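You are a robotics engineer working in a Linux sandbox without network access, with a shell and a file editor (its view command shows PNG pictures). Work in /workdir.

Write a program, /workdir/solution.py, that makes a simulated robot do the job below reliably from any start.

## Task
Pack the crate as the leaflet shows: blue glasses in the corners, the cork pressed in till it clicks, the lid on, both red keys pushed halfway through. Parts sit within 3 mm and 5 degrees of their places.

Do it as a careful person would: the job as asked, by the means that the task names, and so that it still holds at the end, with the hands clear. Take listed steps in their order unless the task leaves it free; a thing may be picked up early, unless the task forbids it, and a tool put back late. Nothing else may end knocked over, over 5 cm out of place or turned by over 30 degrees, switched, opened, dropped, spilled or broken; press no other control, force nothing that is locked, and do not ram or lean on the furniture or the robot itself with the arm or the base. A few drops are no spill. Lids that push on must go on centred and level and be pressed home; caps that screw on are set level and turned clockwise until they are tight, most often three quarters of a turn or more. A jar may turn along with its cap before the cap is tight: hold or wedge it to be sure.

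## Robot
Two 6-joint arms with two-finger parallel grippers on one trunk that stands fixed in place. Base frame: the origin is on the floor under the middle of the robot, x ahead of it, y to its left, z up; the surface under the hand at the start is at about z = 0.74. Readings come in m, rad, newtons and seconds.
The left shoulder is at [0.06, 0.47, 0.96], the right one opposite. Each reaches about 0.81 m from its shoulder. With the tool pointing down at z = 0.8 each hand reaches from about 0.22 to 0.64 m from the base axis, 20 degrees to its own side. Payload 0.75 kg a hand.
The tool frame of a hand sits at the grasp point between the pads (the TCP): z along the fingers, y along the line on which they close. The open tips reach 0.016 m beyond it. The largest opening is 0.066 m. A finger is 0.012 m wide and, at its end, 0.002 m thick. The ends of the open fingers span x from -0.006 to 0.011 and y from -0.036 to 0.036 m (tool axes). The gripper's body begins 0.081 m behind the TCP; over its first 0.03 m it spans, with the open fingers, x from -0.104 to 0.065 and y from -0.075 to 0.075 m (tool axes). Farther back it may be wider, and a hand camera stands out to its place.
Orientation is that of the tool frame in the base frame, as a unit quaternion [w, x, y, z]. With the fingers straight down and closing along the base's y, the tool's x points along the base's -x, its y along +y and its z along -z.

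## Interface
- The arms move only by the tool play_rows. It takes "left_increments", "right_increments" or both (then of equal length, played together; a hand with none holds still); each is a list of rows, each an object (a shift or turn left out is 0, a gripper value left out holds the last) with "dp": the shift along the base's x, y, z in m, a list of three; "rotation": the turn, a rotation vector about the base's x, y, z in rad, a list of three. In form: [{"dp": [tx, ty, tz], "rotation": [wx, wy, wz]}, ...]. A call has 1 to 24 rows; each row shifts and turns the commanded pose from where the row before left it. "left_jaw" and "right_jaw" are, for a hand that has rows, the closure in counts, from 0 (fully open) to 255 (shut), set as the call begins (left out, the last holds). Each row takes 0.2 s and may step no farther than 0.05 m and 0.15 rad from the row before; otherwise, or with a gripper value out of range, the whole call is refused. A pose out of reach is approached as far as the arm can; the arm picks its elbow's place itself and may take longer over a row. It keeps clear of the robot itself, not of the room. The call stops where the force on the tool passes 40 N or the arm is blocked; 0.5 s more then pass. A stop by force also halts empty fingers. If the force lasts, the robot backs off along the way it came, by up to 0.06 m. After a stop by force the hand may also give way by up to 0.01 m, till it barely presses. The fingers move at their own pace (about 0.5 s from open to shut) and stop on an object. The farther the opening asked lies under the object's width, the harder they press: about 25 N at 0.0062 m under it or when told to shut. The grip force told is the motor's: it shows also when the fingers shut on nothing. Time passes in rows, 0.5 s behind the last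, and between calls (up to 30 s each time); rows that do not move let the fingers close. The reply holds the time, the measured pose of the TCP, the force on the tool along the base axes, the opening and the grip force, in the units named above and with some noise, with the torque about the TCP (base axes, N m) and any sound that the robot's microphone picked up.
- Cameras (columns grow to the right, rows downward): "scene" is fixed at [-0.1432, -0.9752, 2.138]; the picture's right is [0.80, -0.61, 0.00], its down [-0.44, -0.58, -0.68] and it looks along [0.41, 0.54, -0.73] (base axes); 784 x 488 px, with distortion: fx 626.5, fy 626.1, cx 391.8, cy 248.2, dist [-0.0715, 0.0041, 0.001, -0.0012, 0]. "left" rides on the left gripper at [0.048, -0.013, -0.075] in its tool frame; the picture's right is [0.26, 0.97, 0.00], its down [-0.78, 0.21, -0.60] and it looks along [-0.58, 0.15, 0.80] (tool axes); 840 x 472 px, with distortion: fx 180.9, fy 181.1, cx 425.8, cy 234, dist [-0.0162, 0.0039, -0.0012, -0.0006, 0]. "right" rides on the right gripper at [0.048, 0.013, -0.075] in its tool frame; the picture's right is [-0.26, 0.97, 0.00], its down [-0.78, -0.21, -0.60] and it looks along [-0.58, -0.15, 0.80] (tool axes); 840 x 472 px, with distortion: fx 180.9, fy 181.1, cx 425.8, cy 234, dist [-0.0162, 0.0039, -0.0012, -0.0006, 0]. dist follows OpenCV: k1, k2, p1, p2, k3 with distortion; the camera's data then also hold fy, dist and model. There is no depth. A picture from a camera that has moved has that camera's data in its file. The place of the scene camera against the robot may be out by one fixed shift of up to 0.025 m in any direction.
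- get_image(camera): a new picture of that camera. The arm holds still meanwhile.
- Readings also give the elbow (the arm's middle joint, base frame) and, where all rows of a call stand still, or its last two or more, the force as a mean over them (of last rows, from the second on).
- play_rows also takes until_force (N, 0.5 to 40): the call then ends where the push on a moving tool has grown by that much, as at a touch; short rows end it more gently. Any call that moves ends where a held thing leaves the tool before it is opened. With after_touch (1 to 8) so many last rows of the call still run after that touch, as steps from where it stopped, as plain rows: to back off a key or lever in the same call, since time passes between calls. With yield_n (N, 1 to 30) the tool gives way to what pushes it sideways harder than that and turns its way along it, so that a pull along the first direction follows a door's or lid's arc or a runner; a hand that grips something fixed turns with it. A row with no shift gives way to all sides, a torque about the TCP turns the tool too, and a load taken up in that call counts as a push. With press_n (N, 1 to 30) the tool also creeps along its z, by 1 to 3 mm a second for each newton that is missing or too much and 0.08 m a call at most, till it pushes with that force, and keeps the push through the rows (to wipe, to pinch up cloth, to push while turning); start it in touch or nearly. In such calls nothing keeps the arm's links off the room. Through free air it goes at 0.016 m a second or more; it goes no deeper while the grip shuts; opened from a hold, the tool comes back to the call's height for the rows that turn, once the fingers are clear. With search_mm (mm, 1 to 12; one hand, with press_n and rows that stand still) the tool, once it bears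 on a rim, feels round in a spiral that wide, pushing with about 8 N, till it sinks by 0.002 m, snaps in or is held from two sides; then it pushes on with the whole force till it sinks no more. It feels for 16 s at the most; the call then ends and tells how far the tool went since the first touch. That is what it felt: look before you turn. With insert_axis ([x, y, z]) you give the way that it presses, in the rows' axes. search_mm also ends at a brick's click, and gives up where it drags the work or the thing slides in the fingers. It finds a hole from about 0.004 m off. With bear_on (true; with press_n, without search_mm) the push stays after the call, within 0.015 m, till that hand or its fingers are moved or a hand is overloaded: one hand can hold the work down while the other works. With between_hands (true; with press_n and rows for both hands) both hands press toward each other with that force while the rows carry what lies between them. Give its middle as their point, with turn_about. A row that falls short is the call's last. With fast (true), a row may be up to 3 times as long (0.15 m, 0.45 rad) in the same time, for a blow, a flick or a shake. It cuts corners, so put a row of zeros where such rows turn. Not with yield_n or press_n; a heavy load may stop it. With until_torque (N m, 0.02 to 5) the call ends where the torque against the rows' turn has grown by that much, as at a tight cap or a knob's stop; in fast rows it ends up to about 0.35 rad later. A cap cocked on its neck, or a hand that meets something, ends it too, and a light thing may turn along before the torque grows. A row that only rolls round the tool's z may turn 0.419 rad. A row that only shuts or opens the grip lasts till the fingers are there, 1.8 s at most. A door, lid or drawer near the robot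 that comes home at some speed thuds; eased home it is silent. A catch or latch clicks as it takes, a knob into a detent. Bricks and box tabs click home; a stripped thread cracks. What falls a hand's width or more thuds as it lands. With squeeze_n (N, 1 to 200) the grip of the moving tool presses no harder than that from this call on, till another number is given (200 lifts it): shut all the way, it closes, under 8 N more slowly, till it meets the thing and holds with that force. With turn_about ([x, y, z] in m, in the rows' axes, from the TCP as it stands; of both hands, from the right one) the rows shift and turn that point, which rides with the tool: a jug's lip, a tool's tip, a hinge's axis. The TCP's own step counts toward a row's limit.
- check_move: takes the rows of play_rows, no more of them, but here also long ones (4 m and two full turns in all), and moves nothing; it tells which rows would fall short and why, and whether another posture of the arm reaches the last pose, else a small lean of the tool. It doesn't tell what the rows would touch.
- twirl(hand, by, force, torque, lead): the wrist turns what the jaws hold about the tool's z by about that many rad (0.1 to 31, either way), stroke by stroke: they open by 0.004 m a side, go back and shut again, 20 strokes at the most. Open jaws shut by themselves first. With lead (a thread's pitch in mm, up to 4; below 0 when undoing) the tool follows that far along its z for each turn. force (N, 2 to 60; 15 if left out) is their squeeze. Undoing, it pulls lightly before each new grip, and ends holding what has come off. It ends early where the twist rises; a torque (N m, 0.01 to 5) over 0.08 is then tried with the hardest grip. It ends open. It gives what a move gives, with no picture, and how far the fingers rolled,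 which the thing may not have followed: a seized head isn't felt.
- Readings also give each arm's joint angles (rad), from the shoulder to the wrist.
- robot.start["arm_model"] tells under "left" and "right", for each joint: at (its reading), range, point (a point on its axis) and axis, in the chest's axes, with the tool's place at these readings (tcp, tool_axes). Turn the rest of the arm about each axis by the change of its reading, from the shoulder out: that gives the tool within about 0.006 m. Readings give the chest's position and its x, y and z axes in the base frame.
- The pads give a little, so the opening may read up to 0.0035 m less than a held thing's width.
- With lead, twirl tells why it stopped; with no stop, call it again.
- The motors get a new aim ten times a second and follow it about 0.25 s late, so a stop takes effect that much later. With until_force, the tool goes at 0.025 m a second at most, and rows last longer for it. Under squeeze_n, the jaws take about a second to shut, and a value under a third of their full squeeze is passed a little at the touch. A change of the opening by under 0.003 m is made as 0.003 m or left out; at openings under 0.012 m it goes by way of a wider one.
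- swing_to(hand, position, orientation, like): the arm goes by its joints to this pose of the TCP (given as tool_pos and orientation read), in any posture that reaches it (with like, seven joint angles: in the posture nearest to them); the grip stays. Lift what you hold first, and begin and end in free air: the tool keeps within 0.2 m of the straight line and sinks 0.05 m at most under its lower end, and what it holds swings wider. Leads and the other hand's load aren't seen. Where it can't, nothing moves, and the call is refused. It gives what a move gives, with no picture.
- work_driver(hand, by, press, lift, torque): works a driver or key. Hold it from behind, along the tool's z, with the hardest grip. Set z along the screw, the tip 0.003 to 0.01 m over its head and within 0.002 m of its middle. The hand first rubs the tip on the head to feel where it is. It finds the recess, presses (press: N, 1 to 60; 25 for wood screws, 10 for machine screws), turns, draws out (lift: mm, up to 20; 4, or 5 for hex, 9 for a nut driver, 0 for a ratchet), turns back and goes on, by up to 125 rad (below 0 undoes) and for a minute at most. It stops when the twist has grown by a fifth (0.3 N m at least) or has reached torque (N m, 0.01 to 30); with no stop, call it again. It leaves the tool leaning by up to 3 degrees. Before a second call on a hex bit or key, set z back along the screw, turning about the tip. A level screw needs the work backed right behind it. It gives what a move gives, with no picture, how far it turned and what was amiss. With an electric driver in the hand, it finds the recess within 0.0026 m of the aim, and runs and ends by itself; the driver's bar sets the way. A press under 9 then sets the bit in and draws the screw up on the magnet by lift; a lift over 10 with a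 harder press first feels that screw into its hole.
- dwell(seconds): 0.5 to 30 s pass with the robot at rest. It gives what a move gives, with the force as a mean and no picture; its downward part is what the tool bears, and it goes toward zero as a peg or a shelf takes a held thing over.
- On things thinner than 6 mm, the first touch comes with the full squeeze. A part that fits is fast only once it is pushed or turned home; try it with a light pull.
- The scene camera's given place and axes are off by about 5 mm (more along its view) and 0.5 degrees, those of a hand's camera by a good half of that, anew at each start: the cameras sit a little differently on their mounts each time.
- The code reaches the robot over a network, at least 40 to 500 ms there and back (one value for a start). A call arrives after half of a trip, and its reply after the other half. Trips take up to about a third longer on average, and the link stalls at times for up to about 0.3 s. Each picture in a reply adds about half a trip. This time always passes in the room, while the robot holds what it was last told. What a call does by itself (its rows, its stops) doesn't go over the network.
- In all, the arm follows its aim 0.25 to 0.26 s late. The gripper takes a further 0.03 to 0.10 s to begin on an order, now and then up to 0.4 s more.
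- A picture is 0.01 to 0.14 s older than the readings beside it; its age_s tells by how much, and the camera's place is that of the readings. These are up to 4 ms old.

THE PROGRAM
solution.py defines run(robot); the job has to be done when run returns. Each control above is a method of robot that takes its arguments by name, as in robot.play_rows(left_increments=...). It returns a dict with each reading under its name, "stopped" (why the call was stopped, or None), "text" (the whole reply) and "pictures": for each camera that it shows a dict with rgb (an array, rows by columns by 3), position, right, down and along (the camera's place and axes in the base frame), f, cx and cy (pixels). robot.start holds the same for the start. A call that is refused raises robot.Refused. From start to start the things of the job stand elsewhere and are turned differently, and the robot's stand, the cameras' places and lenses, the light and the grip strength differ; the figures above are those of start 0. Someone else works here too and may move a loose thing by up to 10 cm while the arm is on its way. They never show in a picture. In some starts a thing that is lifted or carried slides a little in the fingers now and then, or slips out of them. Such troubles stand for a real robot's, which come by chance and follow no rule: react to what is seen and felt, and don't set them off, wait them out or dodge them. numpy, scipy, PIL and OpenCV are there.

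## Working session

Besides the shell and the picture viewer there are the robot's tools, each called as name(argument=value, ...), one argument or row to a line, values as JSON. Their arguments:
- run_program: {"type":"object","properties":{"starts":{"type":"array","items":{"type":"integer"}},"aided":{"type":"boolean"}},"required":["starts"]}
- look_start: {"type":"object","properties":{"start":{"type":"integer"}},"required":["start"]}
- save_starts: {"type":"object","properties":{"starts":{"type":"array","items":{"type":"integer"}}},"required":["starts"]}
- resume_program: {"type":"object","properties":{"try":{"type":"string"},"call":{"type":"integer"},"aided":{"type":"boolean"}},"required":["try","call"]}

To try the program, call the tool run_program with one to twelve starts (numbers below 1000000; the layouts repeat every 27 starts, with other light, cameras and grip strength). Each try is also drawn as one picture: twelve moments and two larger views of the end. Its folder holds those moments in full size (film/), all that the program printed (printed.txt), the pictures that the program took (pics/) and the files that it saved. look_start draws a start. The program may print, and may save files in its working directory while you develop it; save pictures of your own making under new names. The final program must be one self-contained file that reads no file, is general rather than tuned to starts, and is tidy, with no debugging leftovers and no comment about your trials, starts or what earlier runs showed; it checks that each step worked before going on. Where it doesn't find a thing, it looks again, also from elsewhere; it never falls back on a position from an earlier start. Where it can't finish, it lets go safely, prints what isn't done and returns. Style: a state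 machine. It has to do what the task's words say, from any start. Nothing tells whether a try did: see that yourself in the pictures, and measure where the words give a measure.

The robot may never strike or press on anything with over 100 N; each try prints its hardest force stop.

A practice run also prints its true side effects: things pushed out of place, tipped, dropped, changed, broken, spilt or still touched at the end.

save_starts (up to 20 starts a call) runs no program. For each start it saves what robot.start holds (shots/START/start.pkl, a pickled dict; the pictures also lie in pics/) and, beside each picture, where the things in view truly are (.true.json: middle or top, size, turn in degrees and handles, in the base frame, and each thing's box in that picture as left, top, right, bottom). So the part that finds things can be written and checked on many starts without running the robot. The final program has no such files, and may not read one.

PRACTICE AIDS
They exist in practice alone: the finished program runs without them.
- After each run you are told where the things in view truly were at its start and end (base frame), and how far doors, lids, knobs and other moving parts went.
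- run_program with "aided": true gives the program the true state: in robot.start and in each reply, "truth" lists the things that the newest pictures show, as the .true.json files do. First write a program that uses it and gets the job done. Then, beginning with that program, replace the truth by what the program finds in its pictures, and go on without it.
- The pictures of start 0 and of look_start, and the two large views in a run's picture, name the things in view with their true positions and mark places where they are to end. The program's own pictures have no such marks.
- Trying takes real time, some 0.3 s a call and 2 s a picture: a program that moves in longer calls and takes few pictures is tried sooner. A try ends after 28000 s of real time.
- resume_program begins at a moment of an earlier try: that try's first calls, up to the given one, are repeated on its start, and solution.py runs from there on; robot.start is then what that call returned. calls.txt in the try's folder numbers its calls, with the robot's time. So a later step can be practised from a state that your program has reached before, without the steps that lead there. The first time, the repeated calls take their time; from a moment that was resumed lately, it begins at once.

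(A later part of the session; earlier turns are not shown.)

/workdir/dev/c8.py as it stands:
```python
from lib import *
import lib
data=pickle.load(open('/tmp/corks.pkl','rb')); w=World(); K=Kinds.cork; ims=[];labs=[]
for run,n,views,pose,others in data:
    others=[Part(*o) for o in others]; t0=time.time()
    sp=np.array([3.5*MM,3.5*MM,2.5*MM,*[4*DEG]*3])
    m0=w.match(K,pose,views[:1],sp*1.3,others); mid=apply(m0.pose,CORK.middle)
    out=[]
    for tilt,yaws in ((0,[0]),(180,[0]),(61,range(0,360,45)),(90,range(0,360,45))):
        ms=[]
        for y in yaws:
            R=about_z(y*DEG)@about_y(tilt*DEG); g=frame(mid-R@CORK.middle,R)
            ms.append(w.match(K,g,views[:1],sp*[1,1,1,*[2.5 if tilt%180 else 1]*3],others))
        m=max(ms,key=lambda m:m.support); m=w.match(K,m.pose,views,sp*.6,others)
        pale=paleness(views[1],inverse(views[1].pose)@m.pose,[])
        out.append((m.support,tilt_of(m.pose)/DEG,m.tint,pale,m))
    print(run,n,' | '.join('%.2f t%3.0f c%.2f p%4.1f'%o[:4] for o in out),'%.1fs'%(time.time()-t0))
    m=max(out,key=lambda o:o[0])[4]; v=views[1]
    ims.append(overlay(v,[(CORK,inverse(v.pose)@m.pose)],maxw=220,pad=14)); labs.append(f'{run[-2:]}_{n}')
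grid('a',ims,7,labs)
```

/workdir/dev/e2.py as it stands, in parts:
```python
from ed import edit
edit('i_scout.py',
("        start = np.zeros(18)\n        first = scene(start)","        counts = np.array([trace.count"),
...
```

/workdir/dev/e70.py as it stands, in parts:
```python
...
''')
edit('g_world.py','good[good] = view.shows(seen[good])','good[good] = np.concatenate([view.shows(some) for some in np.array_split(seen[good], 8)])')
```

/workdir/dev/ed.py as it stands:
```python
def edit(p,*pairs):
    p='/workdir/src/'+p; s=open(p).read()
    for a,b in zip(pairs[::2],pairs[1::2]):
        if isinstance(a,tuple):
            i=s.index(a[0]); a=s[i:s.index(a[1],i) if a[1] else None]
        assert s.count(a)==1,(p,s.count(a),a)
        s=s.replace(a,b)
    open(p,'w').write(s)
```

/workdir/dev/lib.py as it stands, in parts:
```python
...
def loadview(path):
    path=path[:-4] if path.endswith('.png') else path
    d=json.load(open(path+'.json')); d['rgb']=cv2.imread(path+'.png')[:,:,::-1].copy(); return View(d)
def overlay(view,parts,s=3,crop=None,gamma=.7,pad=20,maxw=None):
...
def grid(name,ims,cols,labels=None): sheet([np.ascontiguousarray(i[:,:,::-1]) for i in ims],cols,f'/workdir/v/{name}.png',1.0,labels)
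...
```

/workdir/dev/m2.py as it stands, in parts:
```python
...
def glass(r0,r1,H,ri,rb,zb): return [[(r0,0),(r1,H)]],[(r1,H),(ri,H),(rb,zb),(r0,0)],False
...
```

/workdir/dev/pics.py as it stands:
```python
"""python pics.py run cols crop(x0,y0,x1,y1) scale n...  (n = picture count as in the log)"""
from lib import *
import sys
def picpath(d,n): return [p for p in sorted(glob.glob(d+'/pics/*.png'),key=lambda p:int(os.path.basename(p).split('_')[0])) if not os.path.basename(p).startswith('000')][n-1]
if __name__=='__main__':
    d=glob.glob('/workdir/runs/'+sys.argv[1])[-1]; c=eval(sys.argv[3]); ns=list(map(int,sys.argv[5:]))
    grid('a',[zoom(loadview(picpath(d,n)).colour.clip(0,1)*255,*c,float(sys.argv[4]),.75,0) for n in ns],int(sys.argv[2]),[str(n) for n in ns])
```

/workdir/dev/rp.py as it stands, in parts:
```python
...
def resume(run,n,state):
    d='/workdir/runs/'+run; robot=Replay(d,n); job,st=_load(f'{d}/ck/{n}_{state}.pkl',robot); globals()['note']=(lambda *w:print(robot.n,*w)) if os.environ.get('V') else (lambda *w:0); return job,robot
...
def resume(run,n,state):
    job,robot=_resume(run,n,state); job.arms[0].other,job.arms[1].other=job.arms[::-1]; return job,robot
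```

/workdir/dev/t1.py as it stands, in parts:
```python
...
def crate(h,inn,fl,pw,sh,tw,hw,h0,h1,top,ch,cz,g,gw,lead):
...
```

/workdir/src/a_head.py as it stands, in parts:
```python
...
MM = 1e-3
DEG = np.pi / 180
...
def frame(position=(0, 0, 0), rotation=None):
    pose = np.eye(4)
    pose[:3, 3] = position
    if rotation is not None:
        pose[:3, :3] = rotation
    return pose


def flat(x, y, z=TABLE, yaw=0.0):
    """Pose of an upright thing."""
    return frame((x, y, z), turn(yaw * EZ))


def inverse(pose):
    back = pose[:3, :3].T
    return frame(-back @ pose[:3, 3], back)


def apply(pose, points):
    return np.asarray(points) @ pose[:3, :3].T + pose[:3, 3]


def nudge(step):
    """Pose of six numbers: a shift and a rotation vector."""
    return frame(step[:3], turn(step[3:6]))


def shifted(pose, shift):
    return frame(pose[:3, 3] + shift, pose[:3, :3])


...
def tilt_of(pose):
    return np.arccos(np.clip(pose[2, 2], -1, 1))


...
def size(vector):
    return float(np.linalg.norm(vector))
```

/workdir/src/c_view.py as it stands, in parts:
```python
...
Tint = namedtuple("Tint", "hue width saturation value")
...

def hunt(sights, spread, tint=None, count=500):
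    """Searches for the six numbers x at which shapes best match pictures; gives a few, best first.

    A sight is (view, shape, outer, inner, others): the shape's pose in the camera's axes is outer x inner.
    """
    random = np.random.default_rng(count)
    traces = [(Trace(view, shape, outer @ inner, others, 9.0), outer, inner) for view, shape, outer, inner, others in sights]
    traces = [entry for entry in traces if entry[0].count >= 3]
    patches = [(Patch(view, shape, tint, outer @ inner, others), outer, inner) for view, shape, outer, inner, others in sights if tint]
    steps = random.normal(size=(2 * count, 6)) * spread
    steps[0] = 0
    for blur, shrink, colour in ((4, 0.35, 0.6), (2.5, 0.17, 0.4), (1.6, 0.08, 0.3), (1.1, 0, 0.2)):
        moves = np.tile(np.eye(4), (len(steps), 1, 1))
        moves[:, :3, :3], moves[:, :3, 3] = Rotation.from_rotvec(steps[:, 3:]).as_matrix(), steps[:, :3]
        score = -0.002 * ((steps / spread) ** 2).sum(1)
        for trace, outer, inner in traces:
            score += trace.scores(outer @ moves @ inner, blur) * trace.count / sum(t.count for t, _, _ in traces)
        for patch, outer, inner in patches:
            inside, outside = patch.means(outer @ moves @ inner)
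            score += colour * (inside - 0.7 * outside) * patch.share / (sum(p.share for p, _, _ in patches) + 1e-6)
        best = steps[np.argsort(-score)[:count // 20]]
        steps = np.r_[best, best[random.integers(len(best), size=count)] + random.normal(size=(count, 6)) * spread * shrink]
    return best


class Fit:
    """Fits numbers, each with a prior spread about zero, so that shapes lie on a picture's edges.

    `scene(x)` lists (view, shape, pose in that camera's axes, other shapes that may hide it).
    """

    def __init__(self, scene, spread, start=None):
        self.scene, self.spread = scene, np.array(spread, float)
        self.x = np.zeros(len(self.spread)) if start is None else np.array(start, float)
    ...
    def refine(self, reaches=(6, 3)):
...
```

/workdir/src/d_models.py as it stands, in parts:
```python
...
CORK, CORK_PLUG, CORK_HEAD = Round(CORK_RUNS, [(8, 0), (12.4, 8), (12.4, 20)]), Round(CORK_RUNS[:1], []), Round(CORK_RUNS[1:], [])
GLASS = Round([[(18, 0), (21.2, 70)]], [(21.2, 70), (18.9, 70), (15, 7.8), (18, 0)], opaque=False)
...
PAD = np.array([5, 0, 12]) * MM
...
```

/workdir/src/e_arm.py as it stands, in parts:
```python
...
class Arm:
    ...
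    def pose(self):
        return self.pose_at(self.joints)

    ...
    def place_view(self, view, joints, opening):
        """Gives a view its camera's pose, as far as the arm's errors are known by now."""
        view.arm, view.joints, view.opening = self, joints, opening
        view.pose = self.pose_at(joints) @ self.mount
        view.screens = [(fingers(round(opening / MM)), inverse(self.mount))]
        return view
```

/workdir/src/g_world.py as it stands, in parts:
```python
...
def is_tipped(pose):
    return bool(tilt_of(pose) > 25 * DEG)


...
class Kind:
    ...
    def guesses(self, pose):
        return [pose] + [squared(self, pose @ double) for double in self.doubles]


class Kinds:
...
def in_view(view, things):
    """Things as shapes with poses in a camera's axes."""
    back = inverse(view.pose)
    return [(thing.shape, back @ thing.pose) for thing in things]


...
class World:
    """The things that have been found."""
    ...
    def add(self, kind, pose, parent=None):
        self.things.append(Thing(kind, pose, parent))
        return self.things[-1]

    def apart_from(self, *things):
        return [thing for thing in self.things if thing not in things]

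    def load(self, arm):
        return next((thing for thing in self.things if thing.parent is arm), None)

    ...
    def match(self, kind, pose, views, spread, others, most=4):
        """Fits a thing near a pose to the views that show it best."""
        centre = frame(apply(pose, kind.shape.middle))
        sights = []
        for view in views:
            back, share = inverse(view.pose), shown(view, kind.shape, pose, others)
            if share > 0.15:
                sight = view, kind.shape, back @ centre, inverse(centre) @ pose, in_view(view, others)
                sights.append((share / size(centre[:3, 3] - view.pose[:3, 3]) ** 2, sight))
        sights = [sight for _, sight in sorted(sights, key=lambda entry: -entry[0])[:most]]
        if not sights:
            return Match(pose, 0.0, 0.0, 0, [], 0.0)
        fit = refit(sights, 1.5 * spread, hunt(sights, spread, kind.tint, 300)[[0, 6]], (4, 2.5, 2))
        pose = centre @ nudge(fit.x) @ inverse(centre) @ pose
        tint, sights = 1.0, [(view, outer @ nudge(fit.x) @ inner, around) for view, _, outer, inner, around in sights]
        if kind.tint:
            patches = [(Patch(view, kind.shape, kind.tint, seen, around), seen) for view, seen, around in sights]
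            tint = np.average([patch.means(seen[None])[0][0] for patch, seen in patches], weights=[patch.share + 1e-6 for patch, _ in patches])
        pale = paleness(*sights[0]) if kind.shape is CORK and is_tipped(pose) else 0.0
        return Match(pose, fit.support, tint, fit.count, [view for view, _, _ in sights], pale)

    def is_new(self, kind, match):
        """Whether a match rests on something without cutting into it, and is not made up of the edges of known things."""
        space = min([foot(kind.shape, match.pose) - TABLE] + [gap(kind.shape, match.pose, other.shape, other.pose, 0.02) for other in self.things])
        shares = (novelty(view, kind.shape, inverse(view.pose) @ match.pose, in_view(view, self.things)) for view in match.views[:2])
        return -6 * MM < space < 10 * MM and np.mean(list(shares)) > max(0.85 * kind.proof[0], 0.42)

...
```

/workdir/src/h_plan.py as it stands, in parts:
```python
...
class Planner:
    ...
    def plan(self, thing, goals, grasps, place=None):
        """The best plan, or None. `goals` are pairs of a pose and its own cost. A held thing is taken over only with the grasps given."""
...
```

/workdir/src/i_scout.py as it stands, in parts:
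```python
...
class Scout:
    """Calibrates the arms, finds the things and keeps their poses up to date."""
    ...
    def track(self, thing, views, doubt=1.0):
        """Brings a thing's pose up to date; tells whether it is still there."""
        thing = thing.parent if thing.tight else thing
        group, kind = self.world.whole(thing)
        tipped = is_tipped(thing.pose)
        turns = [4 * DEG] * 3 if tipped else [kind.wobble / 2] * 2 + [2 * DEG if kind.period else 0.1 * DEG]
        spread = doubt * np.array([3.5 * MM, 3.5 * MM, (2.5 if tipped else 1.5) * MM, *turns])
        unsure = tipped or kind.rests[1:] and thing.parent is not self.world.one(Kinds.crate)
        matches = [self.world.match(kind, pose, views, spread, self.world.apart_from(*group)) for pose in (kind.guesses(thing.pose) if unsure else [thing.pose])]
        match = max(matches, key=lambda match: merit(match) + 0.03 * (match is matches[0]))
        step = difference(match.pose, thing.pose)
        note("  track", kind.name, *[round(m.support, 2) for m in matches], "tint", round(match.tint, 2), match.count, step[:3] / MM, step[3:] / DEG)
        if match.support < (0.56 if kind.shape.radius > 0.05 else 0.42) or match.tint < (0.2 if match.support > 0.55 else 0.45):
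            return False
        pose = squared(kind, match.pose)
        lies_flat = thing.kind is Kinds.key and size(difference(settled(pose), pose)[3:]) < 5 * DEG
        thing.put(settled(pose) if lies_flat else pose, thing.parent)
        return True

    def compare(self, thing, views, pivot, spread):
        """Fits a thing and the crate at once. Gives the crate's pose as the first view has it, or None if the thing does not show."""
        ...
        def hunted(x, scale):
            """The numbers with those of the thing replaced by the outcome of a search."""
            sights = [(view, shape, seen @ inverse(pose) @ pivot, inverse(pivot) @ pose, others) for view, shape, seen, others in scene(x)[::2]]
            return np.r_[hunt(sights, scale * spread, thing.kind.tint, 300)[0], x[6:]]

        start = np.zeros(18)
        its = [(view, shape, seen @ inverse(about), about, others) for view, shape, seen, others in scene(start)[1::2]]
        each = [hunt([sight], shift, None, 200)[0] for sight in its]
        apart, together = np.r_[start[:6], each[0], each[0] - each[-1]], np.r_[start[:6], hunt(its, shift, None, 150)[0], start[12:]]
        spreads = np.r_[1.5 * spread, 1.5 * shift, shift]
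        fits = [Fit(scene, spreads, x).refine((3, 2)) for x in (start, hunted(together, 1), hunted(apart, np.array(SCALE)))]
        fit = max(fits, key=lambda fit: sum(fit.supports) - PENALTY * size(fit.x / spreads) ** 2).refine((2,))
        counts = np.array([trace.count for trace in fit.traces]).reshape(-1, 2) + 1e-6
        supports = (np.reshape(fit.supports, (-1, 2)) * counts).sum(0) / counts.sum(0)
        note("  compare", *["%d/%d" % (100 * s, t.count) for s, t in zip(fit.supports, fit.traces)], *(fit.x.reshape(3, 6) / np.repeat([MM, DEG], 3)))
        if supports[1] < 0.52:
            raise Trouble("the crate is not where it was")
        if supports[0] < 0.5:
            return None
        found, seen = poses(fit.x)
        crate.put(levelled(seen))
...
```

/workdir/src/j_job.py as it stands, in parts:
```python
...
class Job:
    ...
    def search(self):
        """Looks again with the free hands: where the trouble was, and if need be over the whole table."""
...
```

```bash
cd /workdir/dev; cat > g17.py <<'EOF'
from rp import *
import sys
np.set_printoptions(precision=1,suppress=True,linewidth=200)
data=pickle.load(open('/tmp/glass.pkl','rb'))
S=lambda x,y,z,a,b,c:np.array([x*MM,y*MM,z*MM,a*DEG,b*DEG,c*DEG])
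ref=Fit.refine; ims=[]
def rf(self,reaches=(6,3)):
    x0=self.x.copy(); r=ref(self,reaches); print('   ',x0[:6]/U,'->',r.x[:6]/U,r.x[6:12]/U,np.array(r.supports)*100); return r
Fit.refine=rf
for run,n,t,shots,rel in data:
    if (run[-2:],n) not in (('66',690),('66',627),('67',453)): continue
    job,robot=resume(run,n,'carry'); th=job.plan.thing; arm=job.plan.arm; l0=th.local; print(run,n)
    views=[arm.place_view(loadview(p),j,o) for p,j,o,_ in shots[:2]]
    for k,f in ((0,1),(1,.6)):
        arm.joints=views[k].joints; p0=th.pose; th.local=l0; p0=th.pose
        s=job.scout.compare(th,[views[k]],arm.pose@frame(PAD),f*S(2.5,.5,2.5,1,3,1))
        ims.append(overlay(views[k],[(GLASS,inverse(views[k].pose)@th.pose)],maxw=480,pad=25,gamma=.6))
grid('a',ims,3)
EOF
python g17.py
```

```text
019_start66 627
    [0. 0. 0. 0. 0. 0.] -> [-0.5 -0.4  1.7  0.3 -1.2 -0.5] [ 1.1 -0.5 -0.7 -0.1 -0.3  0.2] [52.  79.4]
    [ 0.1  0.2  2.3  1.2 -3.3 -1.5] -> [-0.5 -0.1  3.5  1.6 -3.6 -0.5] [ 1.1 -0.5 -0.7 -0.1 -0.3  0.2] [57.6 78.7]
    [-0.2 -0.5  0.4 -0.1 -1.5  0. ] -> [-0.2 -0.7  0.7  0.6 -1.5 -0.3] [ 1.1 -0.5 -0.7 -0.1 -0.3  0.2] [51.  78.9]
    [-0.5 -0.1  3.5  1.6 -3.6 -0.5] -> [-0.5 -0.1  3.5  1.8 -3.4 -0.5] [ 1.1 -0.5 -0.7 -0.1 -0.3  0.2] [58.1 78.5]
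    [0. 0. 0. 0. 0. 0.] -> [-0.   0.1  0.4 -0.4 -1.5  0.1] [ 0.6 -0.2 -0.3 -0.1 -0.2 -0.1] [56.9 77.6]
    [ 1.1  0.1  0.3  1.1 -2.7 -0.5] -> [ 1.1 -0.1  0.9 -0.4 -2.1  0.1] [ 0.6 -0.2 -0.3 -0.1 -0.2 -0.1] [64.5 77.5]
    [ 1.9 -0.1 -0.3  0.2 -0.4  0. ] -> [ 2.4  0.1 -0.7  0.2  0.2 -0.1] [ 0.6 -0.2 -0.3 -0.1 -0.2 -0.1] [71.4 77.8]
    [ 2.4  0.1 -0.7  0.2  0.2 -0.1] -> [ 2.5  0.1 -0.7  0.2  0.3 -0.1] [ 0.6 -0.2 -0.3 -0.1 -0.2 -0.1] [72.1 77.7]
019_start66 690
    [0. 0. 0. 0. 0. 0.] -> [ 0.2 -0.4  0.4  0.1 -1.3 -0. ] [ 0.3 -0.4 -0.9 -0.4 -0.1 -0.1] [52.  79.4]
    [ 0.9 -0.5  1.1  0.7 -3.7 -1.3] -> [ 0.2 -0.5  2.4  0.8 -3.7 -0.1] [ 0.3 -0.4 -0.9 -0.4 -0.2 -0.1] [58.6 79.1]
    [ 0.6 -0.8 -0.   0.1 -1.2  0. ] -> [-0.3 -1.   2.3 -0.1 -0.9 -0.1] [ 0.3 -0.4 -0.9 -0.4 -0.2 -0.1] [52.6 79.4]
    [ 0.2 -0.5  2.4  0.8 -3.7 -0.1] -> [ 0.2 -0.4  2.4  0.7 -3.7 -0.2] [ 0.3 -0.4 -0.9 -0.4 -0.1 -0.1] [58.  79.3]
    [0. 0. 0. 0. 0. 0.] -> [ 0.2  0.1 -0.1  0.2 -0.6 -0. ] [ 0.5 -0.3 -0.4 -0.2 -0.1 -0.1] [54.  77.9]
    [ 1.  -0.1  0.5  1.  -3.1 -0.8] -> [ 0.2 -0.9  2.2  1.1 -3.4 -0.4] [ 0.5 -0.3 -0.4 -0.2 -0.1 -0.1] [67.9 77.9]
    [ 2.  -0.1 -0.4  0.1 -0.3  0. ] -> [ 3.  -0.2 -1.3  0.3  0.3 -0.1] [ 0.5 -0.3 -0.4 -0.2 -0.1 -0.1] [72.5 78. ]
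    [ 3.  -0.2 -1.3  0.3  0.3 -0.1] -> [ 3.  -0.2 -1.3  0.3  0.3 -0.1] [ 0.5 -0.3 -0.4 -0.2 -0.1 -0.1] [72.6 78. ]
019_start67 453
    [0. 0. 0. 0. 0. 0.] -> [-0.4  0.1 -2.5  0.4 -1.2 -0.2] [ 0.1  0.3 -0.4 -0.  -0.3 -0.1] [53.3 75.1]
    [-5.  -0.   1.1  1.7 -2.9 -0.6] -> [-6.3 -0.8  2.4  1.8 -3.  -0.2] [ 0.1  0.3 -0.5 -0.  -0.3 -0.1] [56.  74.1]
    [-2.  -0.4 -0.5 -0.  -0.4 -0. ] -> [-1.3 -0.3 -2.5 -0.2  0.2  0.3] [ 0.1  0.3 -0.4 -0.  -0.3 -0.1] [57.4 75. ]
    [-1.3 -0.3 -2.5 -0.2  0.2  0.3] -> [-1.3 -0.3 -2.4 -0.2  0.2  0.2] [ 0.1  0.3 -0.4 -0.  -0.3 -0.1] [57.6 75.1]
    [0. 0. 0. 0. 0. 0.] -> [ 0.2 -0.1 -0.6 -0.1  1.6  0.1] [ 0.  -0.6 -0.   0.3 -0.1  0.1] [55.5 70. ]
    [-3.5 -0.1 -0.3 -0.6 -3.5  0. ] -> [-3.4 -0.  -0.6 -0.7 -2.3  0.3] [ 0.  -0.6 -0.   0.3 -0.1  0.1] [57.9 70.2]
    [-4.2  0.1  0.2 -0.  -0.4 -0. ] -> [-3.3 -0.  -0.8 -0.5 -2.4  0.2] [ 0.  -0.6 -0.   0.3 -0.1  0.1] [57.8 70. ]
    [ 0.2 -0.1 -0.6 -0.1  1.6  0.1] -> [ 0.2 -0.1 -0.7 -0.1  1.5  0.1] [ 0.  -0.6 -0.   0.3 -0.1  0.1] [56.  70.1]
```

View /workdir/v/a.png

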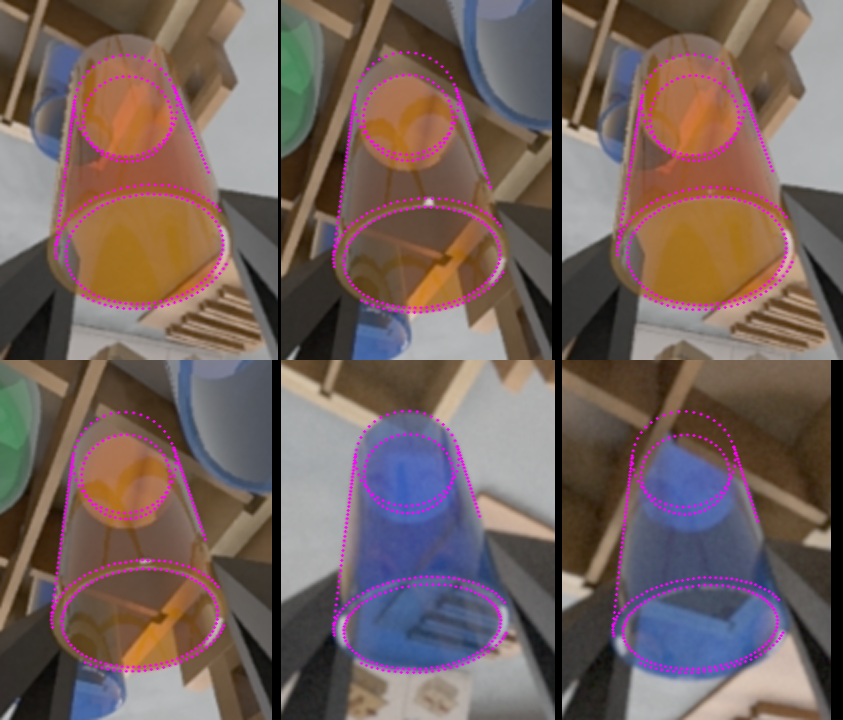

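```bash
cd /workdir/dev; cat > g18.py <<'EOF'
from rp import *
import sys
np.set_printoptions(precision=1,suppress=True,linewidth=200)
data=pickle.load(open('/tmp/glass.pkl','rb')); data=[d for d in data if len(d[3]) in(3,5)]
S=lambda x,y,z,a,b,c:np.array([x*MM,y*MM,z*MM,a*DEG,b*DEG,c*DEG]); SP=S(2.5,.5,2.5,1,3,1)
part=int(sys.argv[1]); out=[]
for i,(run,n,t,shots,rel) in enumerate(data):
    if i%2!=part: continue
    job,robot=resume(run,n,'carry'); th=job.plan.thing; arm=job.plan.arm
    for k in (0,1):
        p,j,o,_=shots[k]; view=arm.place_view(loadview(p),j,o); arm.joints=j
        group,whole=job.world.whole(job.crate,th); pivot=arm.pose@frame(PAD); back=inverse(view.pose)
        others=[(whole.shape,back@job.crate.pose)]+in_view(view,[x for x in job.world.things if x.parent is job.crate and x not in group])
        sight=(view,GLASS,back@pivot,inverse(pivot)@th.pose,others)
        scene=lambda x:[(view,GLASS,sight[2]@nudge(x)@sight[3],others)]
        fits=[Fit(scene,1.5*SP,S(x,0,z,0,0,0)).refine((2,2)) for x in (-3,-1.5,0,1.5,3,4.5) for z in (-3,-1.5,0,1.5)]
        f=max(fits,key=lambda f:f.support).refine((2,))
        print(run[-2:],n,k,th.kind.name[0],round(f.support,2),f.x/U,flush=True)
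        out.append((run,n,k,p,view.screens,sight[2:],th.kind.tint,f.x,f.support))
pickle.dump([o[:6]+(tuple(o[6]),)+o[7:] for o in out],open(f'/tmp/gref{part}.pkl','wb'))
EOF
time (python g18.py 0 > /tmp/o0 & python g18.py 1 > /tmp/o1; wait); cat /tmp/o0 /tmp/o1 | python -c "
import sys,re,numpy as np
L=[l for l in sys.stdin]; X=np.array([re.search(r'\[(.*)\]',l).group(1).split() for l in L],float); s=np.array([l.split()[4] for l in L],float)
np.set_printoptions(precision=2,suppress=True)
print(len(L),X.mean(0),X.std(0),np.percentile(s,[0,5,25,50,90]))
d=X[::2]-X[1::2]; print(d.std(0))
for i in np.flatnonzero((abs(d[:,[0,2,4]])>1.3).any(1)|(abs(X[::2,4])>1.5)): print(L[2*i].strip(),'|',L[2*i+1].strip())
"
```

```text
194 [ 0.39 -0.03 -0.48  0.   -0.11  0.  ] [1.03 0.16 1.2  0.66 0.66 0.27] [0.41 0.56 0.63 0.66 0.72]
[0.28 0.16 0.42 0.31 0.44 0.26]
64 683 0 o 0.41 [ 1.9 -0.3  6.7  0.2  1.3 -0. ] | 64 683 1 o 0.46 [ 2.9 -0.7  4.2 -0.4 -0.8  0.1]
66 873 0 o 0.5 [ 1.2 -0.3  1.7 -0.1 -2.1 -0.4] | 66 873 1 o 0.47 [ 1.1 -0.   2.9  0.9 -1.9 -0. ]
67 591 0 o 0.54 [-1.5 -0.3  0.9 -0.1 -0.3  0. ] | 67 591 1 o 0.66 [-1.2 -0.1 -0.7 -0.4 -0.2 -0.2]
84 522 0 o 0.69 [ 0.  -0.2 -0.4  1.  -1.6  0.2] | 84 522 1 o 0.7 [ 0.4 -0.1 -0.8  0.9 -0.8 -0. ]
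55 409 0 b 0.73 [-0.1 -0.1 -0.4  1.1  1.6 -0.1] | 55 409 1 b 0.78 [ 0.  -0.2 -0.6  0.8  1.8 -0. ]
64 455 0 b 0.62 [-0.7 -0.1 -0.1 -0.2 -1.5 -0.4] | 64 455 1 b 0.63 [ 0.1 -0.3 -1.   0.5  0.9 -0.3]
64 594 0 o 0.57 [-0.9  0.6  0.6 -0.1  0.3  0. ] | 64 594 1 o 0.65 [ 0.3 -0.3 -1.4 -0.7 -0.4  0.2]
66 567 0 b 0.69 [ 0.7  0.1 -0.9 -0.8  1.8  0.2] | 66 567 1 b 0.72 [ 0.9  0.1 -1.2 -0.7  2.   0.1]
real	0m31.477s
user	1m0.450s
sys	0m0.895s
```

```bash
cd /workdir/dev; cat > g19.py <<'EOF'
from lib import *
import sys
U=np.repeat([MM,DEG],3)
S=lambda x,y,z,a,b,c:np.array([x*MM,y*MM,z*MM,a*DEG,b*DEG,c*DEG]); SP=S(2.5,.5,2.5,1,3,1)
D=pickle.load(open(f'/tmp/gref{sys.argv[1]}.pkl','rb'))
src=open('/workdir/src/c_view.py').read(); src=src[src.index('def hunt'):src.index('class Fit')]
def variant(sched,spacing=9.0):
    g=dict(globals()); exec(src.replace('((4, 0.35, 0.6), (2.5, 0.17, 0.4), (1.6, 0.08, 0.3), (1.1, 0, 0.2))',sched).replace('9.0',str(spacing)),g); return g['hunt']
H={'std':hunt,'fine':variant('((1.6,.25,.2),(1.1,.1,.2),(.7,0,.1))'),'finer':variant('((1.1,.2,.1),(.7,.1,.1),(.7,0,.1))'),'fine0':variant('((1.6,.25,0),(1.1,.1,0),(.7,0,0))')}
V=[('zero',None,0),('std',1,1)]+[(h,sc,1) for h in H for sc in ((.7,.3,.6,.3,.15,.1),)]+[('fine',1,1),('finer',1,1),('finer',.6,1)]
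R={str(v):[] for v in V}
for run,n,k,p,screens,sight,tint,x,sup in D:
    view=loadview(p); view.screens=screens; sight=(view,GLASS,*sight); tint=Tint(*tint)
    scene=lambda x:[(view,GLASS,sight[2]@nudge(x)@sight[3],sight[4])]
    for v in V:
        s=np.zeros(6) if v[0]=='zero' else H[v[0]]([sight],SP*np.array(v[1]),tint,300)[0]
        f=Fit(scene,1.5*SP,s).refine((3,2,2)); b=lambda x:apply(nudge(x)@sight[3],GLASS.middle)
        R[str(v)].append((f.support-sup,size((b(f.x)-b(x))[:2])/MM))
pickle.dump(R,open(f'/tmp/g19_{sys.argv[1]}.pkl','wb'))
EOF
time (python g19.py 0 & python g19.py 1; wait); python - <<'EOF'
import pickle,numpy as np
A,B=[pickle.load(open(f'/tmp/g19_{k}.pkl','rb')) for k in (0,1)]
for k in A:
    r=np.array(A[k]+B[k]); print('%-50s'%k,'mean dsup %.3f'%r[:,0].mean(),'worse&off',((r[:,0]<-.02)&(r[:,1]>1.3)).sum(),'better&off',((r[:,0]>=-.02)&(r[:,1]>1.3)).sum(),'off>3',(r[:,1]>3).sum())
EOF
```

```text
('zero', None, 0)                                  mean dsup -0.025 worse&off 15 better&off 0 off>3 6
('std', 1, 1)                                      mean dsup -0.015 worse&off 46 better&off 2 off>3 21
('std', (0.7, 0.3, 0.6, 0.3, 0.15, 0.1), 1)        mean dsup -0.005 worse&off 6 better&off 1 off>3 3
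('fine', (0.7, 0.3, 0.6, 0.3, 0.15, 0.1), 1)       mean dsup -0.006 worse&off 4 better&off 0 off>3 2
('finer', (0.7, 0.3, 0.6, 0.3, 0.15, 0.1), 1)      mean dsup -0.006 worse&off 6 better&off 0 off>3 3
('fine0', (0.7, 0.3, 0.6, 0.3, 0.15, 0.1), 1)      mean dsup -0.006 worse&off 5 better&off 0 off>3 2
('fine', 1, 1)                                     mean dsup -0.007 worse&off 27 better&off 7 off>3 17
('finer', 1, 1)                                    mean dsup -0.006 worse&off 24 better&off 6 off>3 16
('finer', 0.6, 1)                                  mean dsup -0.006 worse&off 16 better&off 4 off>3 8
real	0m29.873s
user	0m58.184s
sys	0m0.459s
```

```bash
cd /workdir/dev; cat > e3.py <<'EOF'
from ed import edit
edit('i_scout.py',
("        fits = [Fit(scene, spreads, x).refine((3, 2)) for x in (start,","        counts = np.array([trace.count"),
"""        fits = [Fit(scene, spreads, x).refine((3, 2)) for x in (start, hunted(apart, np.array([0.7, 0.5, 0.6, 0.3, 0.15, 0.2])), hunted(together, 1))]
        fit = max(fits, key=lambda fit: sum(fit.supports) - 0.03 * (fit is fits[-1])).refine((2,))
""")
EOF
python e3.py; sed -i '$d' lib.py
(python g16.py 0 > /tmp/o0 & python g16.py 1 > /tmp/o1; wait); cat /tmp/o0 /tmp/o1 | sed 's/array//g' | cut -c1-190
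```

```text
019_start55 380 blue glass [ 1.1 -4.4] (1, True, ([ 1.3, -0.1, -0.9,  0.3, -0.7, -0. ])) (0.6, True, ([ 1.4, -0. , -1. ,  0.3, -0.4,  0.1]))
019_start55 435 blue glass [ 0.7 -3.3] (1, True, ([-0.5,  0. , -0.1,  0.2,  0.3, -0.3])) (0.6, True, ([-0.3, -0. , -0.5,  0.5,  0.5, -0.3]))
019_start64 539 orange glass [-2.1 -1.4] (1, True, ([ 1.2,  0.1, -0.2, -0.3, -0.2,  0.1])) (0.6, True, ([ 1.4,  0.1, -0.7, -0.4, -0.2,  0.2]))
019_start66 690 orange glass [-2.3 -0.8] (1, True, ([ 2.9, -0.2, -1. ,  0.3,  0.1,  0. ])) (0.6, True, ([ 2.9, -0.3, -1.3,  0.4,  0.3, -0. ]))
019_start87 504 blue glass [-0.6  2.2] (1, True, ([-0.1, -0.1, -0.4,  0.6, -0.7, -0.1])) (0.6, True, ([ 0.4,  0. , -0.9,  0.4, -0.2,  0.1]))
019_start87 563 blue glass [-0.5  3.5] (1, True, ([ 1.4, -0.2, -1.4,  0.2,  0.5, -0.2])) (0.6, True, ([ 1.3, -0.1, -1.6,  0.5,  0.6, -0.4]))
019_start87 615 orange glass [1.9 1.6] (1, True, ([ 0.4,  0.1, -0.6, -0.5, -0.6, -0.1])) (0.6, True, ([ 0.6,  0.1, -1.2, -0.8, -0.1,  0.1]))
019_start87 670 orange glass [1.4 1.9] (1, True, ([ 0.5,  0.1, -0.9, -1.8, -0.1,  0.5])) (0.6, True, ([ 0.7,  0.1, -1. , -1.8,  0.2,  0.7]))
019_start88 822 orange glass [1.8 1.5] (1, True, ([ 0. , -0.2, -1.4, -0.1,  0.3,  0.1])) (0.6, True, ([ 0.7,  0. , -1.8,  0.1,  0.1, -0. ]))
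49 [0.2 0. ] [0.9 1.2] rms 1.5144537201387545
019_start55 461 blue glass [-0.2 -2.5] (1, True, ([ 1.2,  0.1,  0.4,  0.2, -0.3, -0.1])) (0.6, True, ([ 1.3,  0.1,  0.1,  0.5, -0. , -0.2]))
019_start66 627 orange glass [-7.1 -2.9] (1, True, ([-0.5, -0.1,  3.5,  1.8, -3.4, -0.5])) (0.6, True, ([-0.3, -0.6,  3. ,  1.3, -3.7, -0.2]))
019_start66 785 orange glass [-2.3  0.8] (1, True, ([ 1.2, -0.1, -0.4,  1.3,  0. , -0.5])) (0.6, True, ([ 1.1, -0.1, -0.2,  1.1, -0.2, -0.5]))
019_start87 589 blue glass [-0.8  4.8] (1, True, ([-1.1,  0. , -0.1,  0.3, -0.7,  0. ])) (0.6, True, ([-0.9,  0. , -0.3,  0.4, -0.6, -0.1]))
019_start87 645 orange glass [1.6 1.9] (1, True, ([-0.6,  0.1,  0.1, -1.2, -0. ,  0.5])) (0.6, True, ([-0.4,  0.1, -0.6, -1.5,  0.4,  0.6]))
48 [-0.1 -0. ] [1.4 1.2] rms 1.7945266533281863
```

```bash
cd /workdir/dev; python c8.py 2>&1 | cut -c1-150 | tail -32
```

```text
017_start42 276 0.84 t  3 c1.00 p 0.0 | 0.47 t166 c1.00 p-1.0 | 0.68 t 17 c1.00 p 0.0 | 0.66 t 51 c1.00 p 0.0 0.9s
017_start43 274 0.74 t  4 c1.00 p 0.0 | 0.43 t172 c1.00 p-1.0 | 0.75 t  7 c1.00 p 0.0 | 0.56 t 60 c1.00 p 0.0 0.9s
017_start49 282 0.81 t  2 c1.00 p 0.0 | 0.56 t178 c1.00 p-1.0 | 0.79 t  7 c1.00 p 0.0 | 0.64 t 53 c1.00 p 0.0 0.8s
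017_start51 349 0.81 t  4 c1.00 p 0.0 | 0.55 t174 c1.00 p-1.0 | 0.73 t 15 c1.00 p 0.0 | 0.62 t 50 c1.00 p 0.0 0.9s
017_start52 351 0.76 t  3 c1.00 p 0.0 | 0.54 t176 c1.00 p-1.0 | 0.67 t 24 c1.00 p 0.0 | 0.51 t 67 c1.00 p 0.0 0.9s
018_start61 96 0.37 t 11 c0.96 p 0.0 | 0.31 t168 c1.00 p-1.0 | 0.44 t 60 c0.97 p-1.0 | 0.51 t 69 c0.87 p-1.0 0.9s
018_start63 133 0.81 t  3 c1.00 p 0.0 | 0.53 t176 c1.00 p-1.0 | 0.64 t 21 c1.00 p 0.0 | 0.53 t 49 c1.00 p 0.0 0.8s
018_start63 158 0.81 t  4 c0.91 p 0.0 | 0.68 t177 c0.93 p 1.0 | 0.79 t 41 c0.89 p 0.0 | 0.66 t 63 c0.90 p 0.0 0.9s
019_start54 299 0.75 t  6 c0.99 p 0.0 | 0.56 t173 c0.97 p-1.0 | 0.78 t  6 c0.98 p 0.0 | 0.52 t 58 c0.98 p 0.0 0.8s
019_start55 258 0.83 t  3 c1.00 p 0.0 | 0.52 t174 c1.00 p-1.0 | 0.70 t 45 c1.00 p 0.0 | 0.66 t 51 c1.00 p 0.0 0.8s
019_start56 263 0.77 t  5 c1.00 p 0.0 | 0.56 t174 c1.00 p-1.0 | 0.76 t  5 c1.00 p 0.0 | 0.68 t 60 c1.00 p 0.0 0.9s
019_start64 315 0.76 t  8 c1.00 p 0.0 | 0.54 t175 c1.00 p-1.0 | 0.72 t 16 c1.00 p 0.0 | 0.62 t 52 c1.00 p 0.0 0.9s
019_start66 413 0.81 t  4 c1.00 p 0.0 | 0.51 t168 c1.00 p-1.0 | 0.73 t 26 c1.00 p 0.0 | 0.66 t 53 c1.00 p 0.0 0.8s
019_start67 362 0.80 t  4 c1.00 p 0.0 | 0.54 t172 c1.00 p-1.0 | 0.63 t 20 c1.00 p 0.0 | 0.57 t 59 c1.00 p 0.0 0.9s
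019_start71 265 0.78 t  3 c1.00 p 0.0 | 0.57 t167 c1.00 p-1.0 | 0.69 t 37 c0.99 p 0.0 | 0.60 t 64 c1.00 p 0.0 0.8s
019_start78 353 0.77 t  3 c1.00 p 0.0 | 0.58 t176 c1.00 p-1.0 | 0.73 t 14 c1.00 p 0.0 | 0.64 t 53 c1.00 p 0.0 0.9s
019_start84 284 0.82 t  2 c1.00 p 0.0 | 0.57 t179 c1.00 p-1.0 | 0.64 t 23 c1.00 p 0.0 | 0.63 t 53 c1.00 p 0.0 0.8s
019_start87 353 0.79 t  3 c1.00 p 0.0 | 0.46 t162 c1.00 p-1.0 | 0.77 t  5 c1.00 p 0.0 | 0.54 t 53 c1.00 p 0.0 0.9s
019_start88 297 0.56 t  1 c0.93 p 0.0 | 0.52 t172 c0.94 p-1.0 | 0.57 t 42 c0.93 p 0.0 | 0.70 t 93 c0.99 p 0.9 0.9s
019_start88 407 0.66 t  4 c0.87 p 0.0 | 0.59 t179 c0.98 p-1.0 | 0.61 t 41 c0.84 p 0.0 | 0.71 t 70 c0.94 p-1.0 0.9s
019_start88 455 0.58 t  5 c0.80 p 0.0 | 0.51 t168 c0.79 p-1.0 | 0.61 t 52 c0.73 p 0.0 | 0.56 t116 c0.73 p-1.0 1.0s
019_start88 495 0.56 t  5 c0.97 p 0.0 | 0.48 t171 c0.96 p-1.0 | 0.53 t 43 c1.00 p 0.0 | 0.49 t 96 c0.99 p-1.0 0.9s
019_start88 576 0.64 t  3 c0.96 p 0.0 | 0.45 t167 c0.96 p-1.0 | 0.73 t 55 c0.97 p 0.0 | 0.73 t 55 c0.97 p 0.0 1.0s
019_start88 580 0.46 t  8 c0.94 p 0.0 | 0.33 t169 c0.89 p-1.0 | 0.50 t 60 c0.97 p 0.0 | 0.46 t 69 c0.97 p 0.0 1.0s
019_start88 583 0.53 t  8 c0.98 p-1.0 | 0.44 t164 c0.96 p-1.0 | 0.79 t 56 c1.00 p 0.0 | 0.77 t 56 c1.00 p 0.0 0.9s
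```

View /workdir/v/a.png

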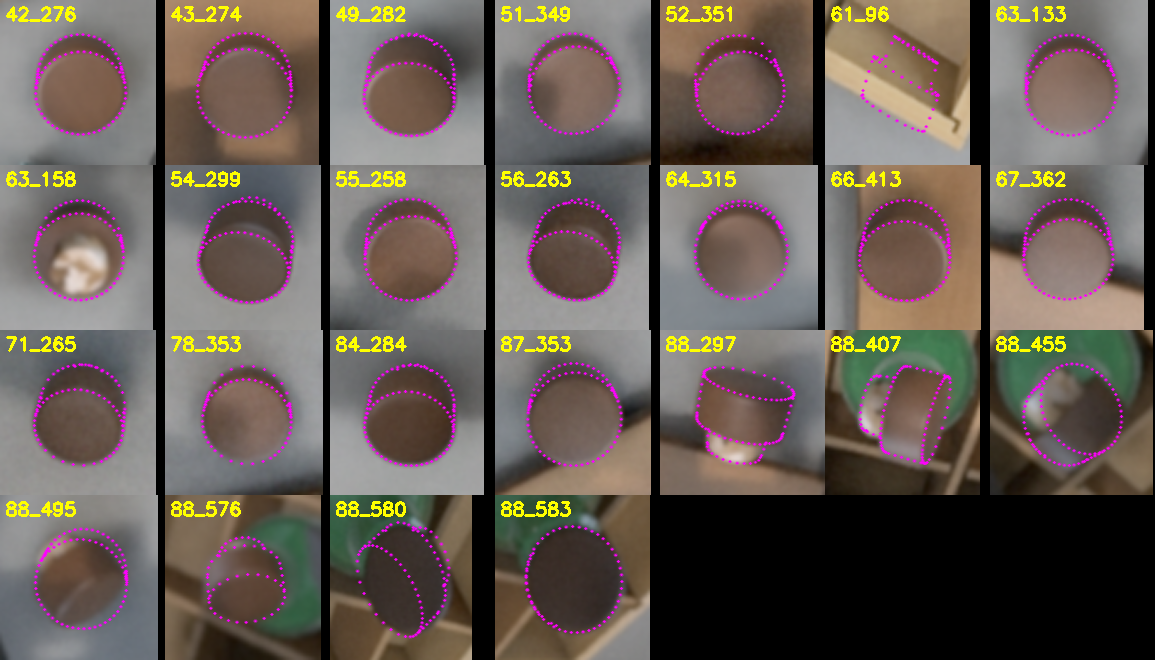

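```bash
cd /workdir/dev; cat > e4.py <<'EOF'
from ed import edit
edit('g_world.py',
"kind.shape is CORK and is_tipped(pose) else 0.0","kind.shape is CORK and tilt_of(pose) > 135 * DEG else 0.0",
"    def is_new(self, kind, match):",
'''    def tumbled(self, kind, middle, views, others):
        """Matches of a small thing about a point, in every way that it can lie on its side."""
        spread = np.repeat([4 * MM, 10 * DEG], 3)
        poses = [flat(0, 0, 0, yaw) @ rest for rest in kind.rests[1:] for yaw in np.arange(8) * np.pi / 4]
        matches = [self.match(kind, shifted(pose, middle - apply(pose, kind.shape.middle)), views, spread, others) for pose in poses]
        return [self.match(kind, match.pose, views, spread / 2, others) for match in sorted(matches, key=merit)[-4:]]

    def is_new(self, kind, match):''')
edit('i_scout.py',
"""        matches = [self.world.match(kind, pose, views, spread, self.world.apart_from(*group)) for pose in (kind.guesses(thing.pose) if unsure else [thing.pose])]
""","""        others = self.world.apart_from(*group)
        matches = [self.world.match(kind, pose, views, spread, others) for pose in (kind.guesses(thing.pose) if unsure else [thing.pose])]
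        if kind.shape is CORK and max(map(merit, matches)) < 0.72:
            matches += self.world.tumbled(kind, thing.middle, views, others)
""")
EOF
python e4.py; cat > c10.py <<'EOF'
from lib import *
import lib
lib.note=lambda *w:0
data=pickle.load(open('/tmp/corks.pkl','rb')); ims=[];labs=[]
for run,n,views,pose,others in data:
    w=World(); w.things=[]
    for s,p in others:
        k=copy(Kinds.stand); k.shape=s; w.add(k,p)
    c=w.add(Kinds.cork,pose); sc=Scout.__new__(Scout); sc.world=w; out=[]; t0=time.time()
    for k,d in ((1,1),(2,.6)):
        log=[]; lib.note=lambda *a:log.append(a)
        ok=sc.track(c,views[:k],d); out.append('%s %s t%3.0f'%(ok,[float(x) for x in log[0][2:log[0].index('tint')]],tilt_of(c.pose)/DEG))
    print(run[-2:],n,*out,'%.1fs'%(time.time()-t0))
    v=views[1]; ims.append(overlay(v,[(CORK,inverse(v.pose)@c.pose)],maxw=220,pad=14)); labs.append(f'{run[-2:]}_{n}')
grid('a',ims,7,labs)
EOF
python c10.py
```

```text
42 276 True [0.81] t  3 True [0.83] t  2 0.2s
43 274 True [0.81] t  1 True [0.74] t  3 0.2s
49 282 True [0.82] t  2 True [0.81] t  2 0.2s
51 349 True [0.79] t  5 True [0.8] t  5 0.1s
52 351 True [0.73] t  6 True [0.72, 0.76, 0.73, 0.73, 0.77] t  3 1.2s
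61 96 True [0.4, 0.41, 0.51, 0.6, 0.52, 0.58] t 69 True [0.52, 0.46, 0.5, 0.43, 0.47, 0.49] t 69 2.0s
63 133 True [0.77] t  2 True [0.79] t  3 0.1s
63 158 True [0.8] t  4 True [0.77] t  1 0.1s
54 299 True [0.8] t  4 True [0.76] t  5 0.1s
55 258 True [0.8] t  3 True [0.81] t  1 0.1s
56 263 True [0.77] t  4 True [0.77] t  4 0.1s
64 315 True [0.78] t  3 True [0.76] t  4 0.1s
66 413 True [0.83] t  3 True [0.81] t  4 0.1s
67 362 True [0.79] t  3 True [0.78] t  4 0.1s
71 265 True [0.79] t  4 True [0.8] t  3 0.1s
78 353 True [0.78] t  3 True [0.78] t  3 0.1s
84 284 True [0.83] t  2 True [0.82] t  2 0.1s
87 353 True [0.8] t  1 True [0.75] t  3 0.1s
88 297 True [0.65, 0.66, 0.68, 0.67, 0.73] t 93 True [0.69, 0.46, 0.58, 0.69, 0.7, 0.7] t 93 1.8s
88 407 True [0.72, 0.68, 0.66, 0.73, 0.73] t  1 True [0.65, 0.63, 0.63, 0.71, 0.71] t 70 2.1s
88 455 True [0.6, 0.65, 0.62, 0.72, 0.74] t 79 True [0.66, 0.38, 0.56, 0.6, 0.59, 0.61] t 74 2.1s
88 495 True [0.62, 0.69, 0.69, 0.67, 0.7] t 84 True [0.46, 0.53, 0.61, 0.63, 0.64, 0.66] t 47 2.0s
88 576 True [0.72, 0.55] t 54 True [0.75, 0.43] t 54 0.3s
88 580 True [0.74, 0.47] t 54 True [0.68, 0.38, 0.67, 0.67, 0.67, 0.68] t 53 1.5s
88 583 True [0.75, 0.47] t 50 True [0.75, 0.44] t 48 0.3s
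```

View /workdir/v/a.png

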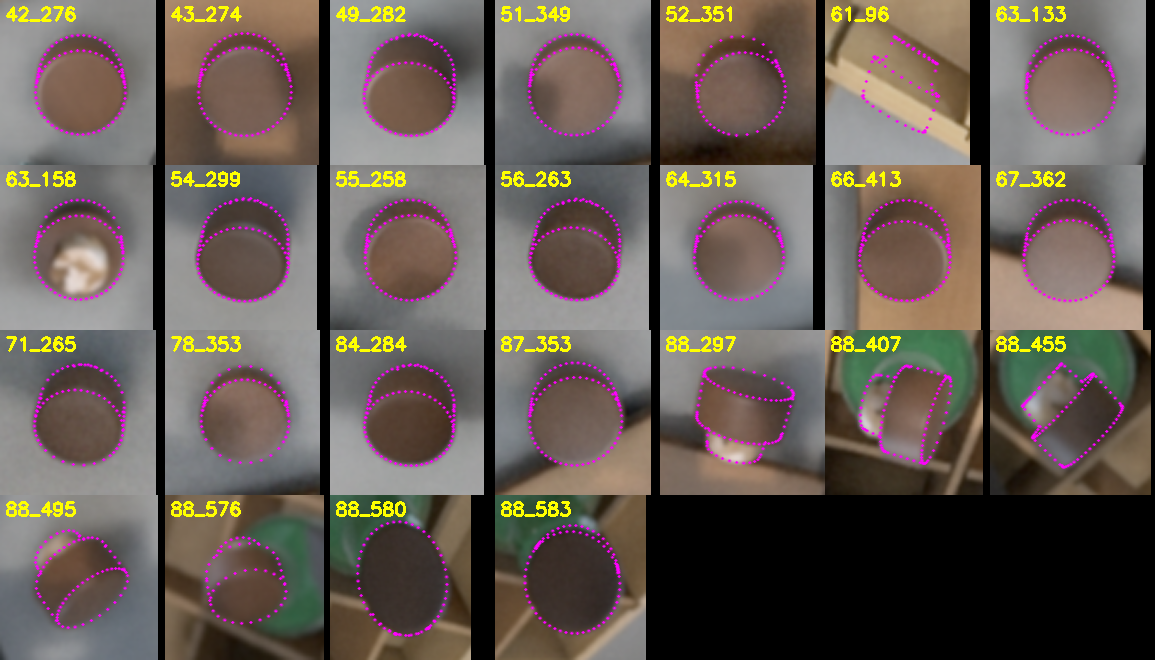

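```bash
cd /workdir/dev; for s in 66 64 88; do echo == $s; grep -n "trouble\|found" ../runs/019_start$s/log.txt | cut -c1-110 | awk 'NR>11' | head -22; done
```

```text
== 66
27:  38  17   96 found key 0.77 0.99 [422.7 323.0 754.1] 17
126: 287  82  626 trouble: no cork is in sight
139: 311  90  681 trouble: no cork is in sight
152: 331  98  745 trouble: no cork is in sight
166: 351 106  810 trouble: no cork is in sight
179: 372 114  875 trouble: no cork is in sight
193: 393 122  940 trouble: no cork is in sight
206: 413 130 1003 found cork 0.71 0.99 [459.8 407.8 758.8] 3
320: 659 186 1477 trouble: the right arm was stopped: stopped in row 5 (right hand): the held thing left the t
323: 673 190 1515 found orange glass 0.64 0.53 [312.2 49.3 784.1] 1
499: 960 262 2076 trouble: the crate is not where it was
== 64
49:  88  32  210 found orange glass 0.58 0.89 [521.9 -298.5 777.9] 1
424: 868 214 1546 trouble: no key is in sight
427: 891 222 1592 trouble: no key is in sight
430: 911 230 1640 trouble: no key is in sight
433: 931 238 1688 trouble: no key is in sight
436: 952 246 1736 trouble: no key is in sight
439: 973 254 1787 found key 0.73 0.89 [649.7 360.7 745.4] 100
== 88
33:  57  23  150 found orange glass 0.56 0.9 [472.2 -346.3 782.9] 0
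34:  57  23  150 found key 0.71 0.99 [333.1 174.9 747.5] 3
35:  57  23  150 found cork 0.68 0.92 [418.1 278.4 747.5] 1
47:  99  34  248 found orange glass 0.65 0.63 [480.9 -417.7 780.3] 0
136: 334  90  649 trouble: the fingers have slid down the cork
151: 367 102  734 trouble: no cork is in sight
165: 387 110  793 trouble: no cork is in sight
179: 407 118  850 found cork 0.59 0.97 [314.6 4.8 813.1] 1
184: 421 120  881 trouble: the fingers missed the cork
211: 471 136  985 trouble: the cork does not show in the fingers
237: 542 151 1115 trouble: the fingers have slid down the cork
253: 576 163 1199 found cork 0.64 0.95 [317.9 3.9 816.0] 51
480: 972 257 1922 trouble: there is no free way for the left hand
488: 998 263 1975 trouble: the left arm cannot go straight there
489: 998 263 1975 trouble: the left arm cannot go straight there
490: 998 263 1975 trouble: the left arm cannot go straight there
491: 998 263 1975 trouble: the left arm cannot go straight there
492: 998 263 1975 trouble: the left arm cannot go straight there
493: 998 263 1975 trouble: the left arm cannot go straight there
494: 998 263 1975 trouble: the left arm cannot go straight there
495: 998 263 1975 trouble: the left arm cannot go straight there
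496: 998 263 1975 trouble: the left arm cannot go straight there
```

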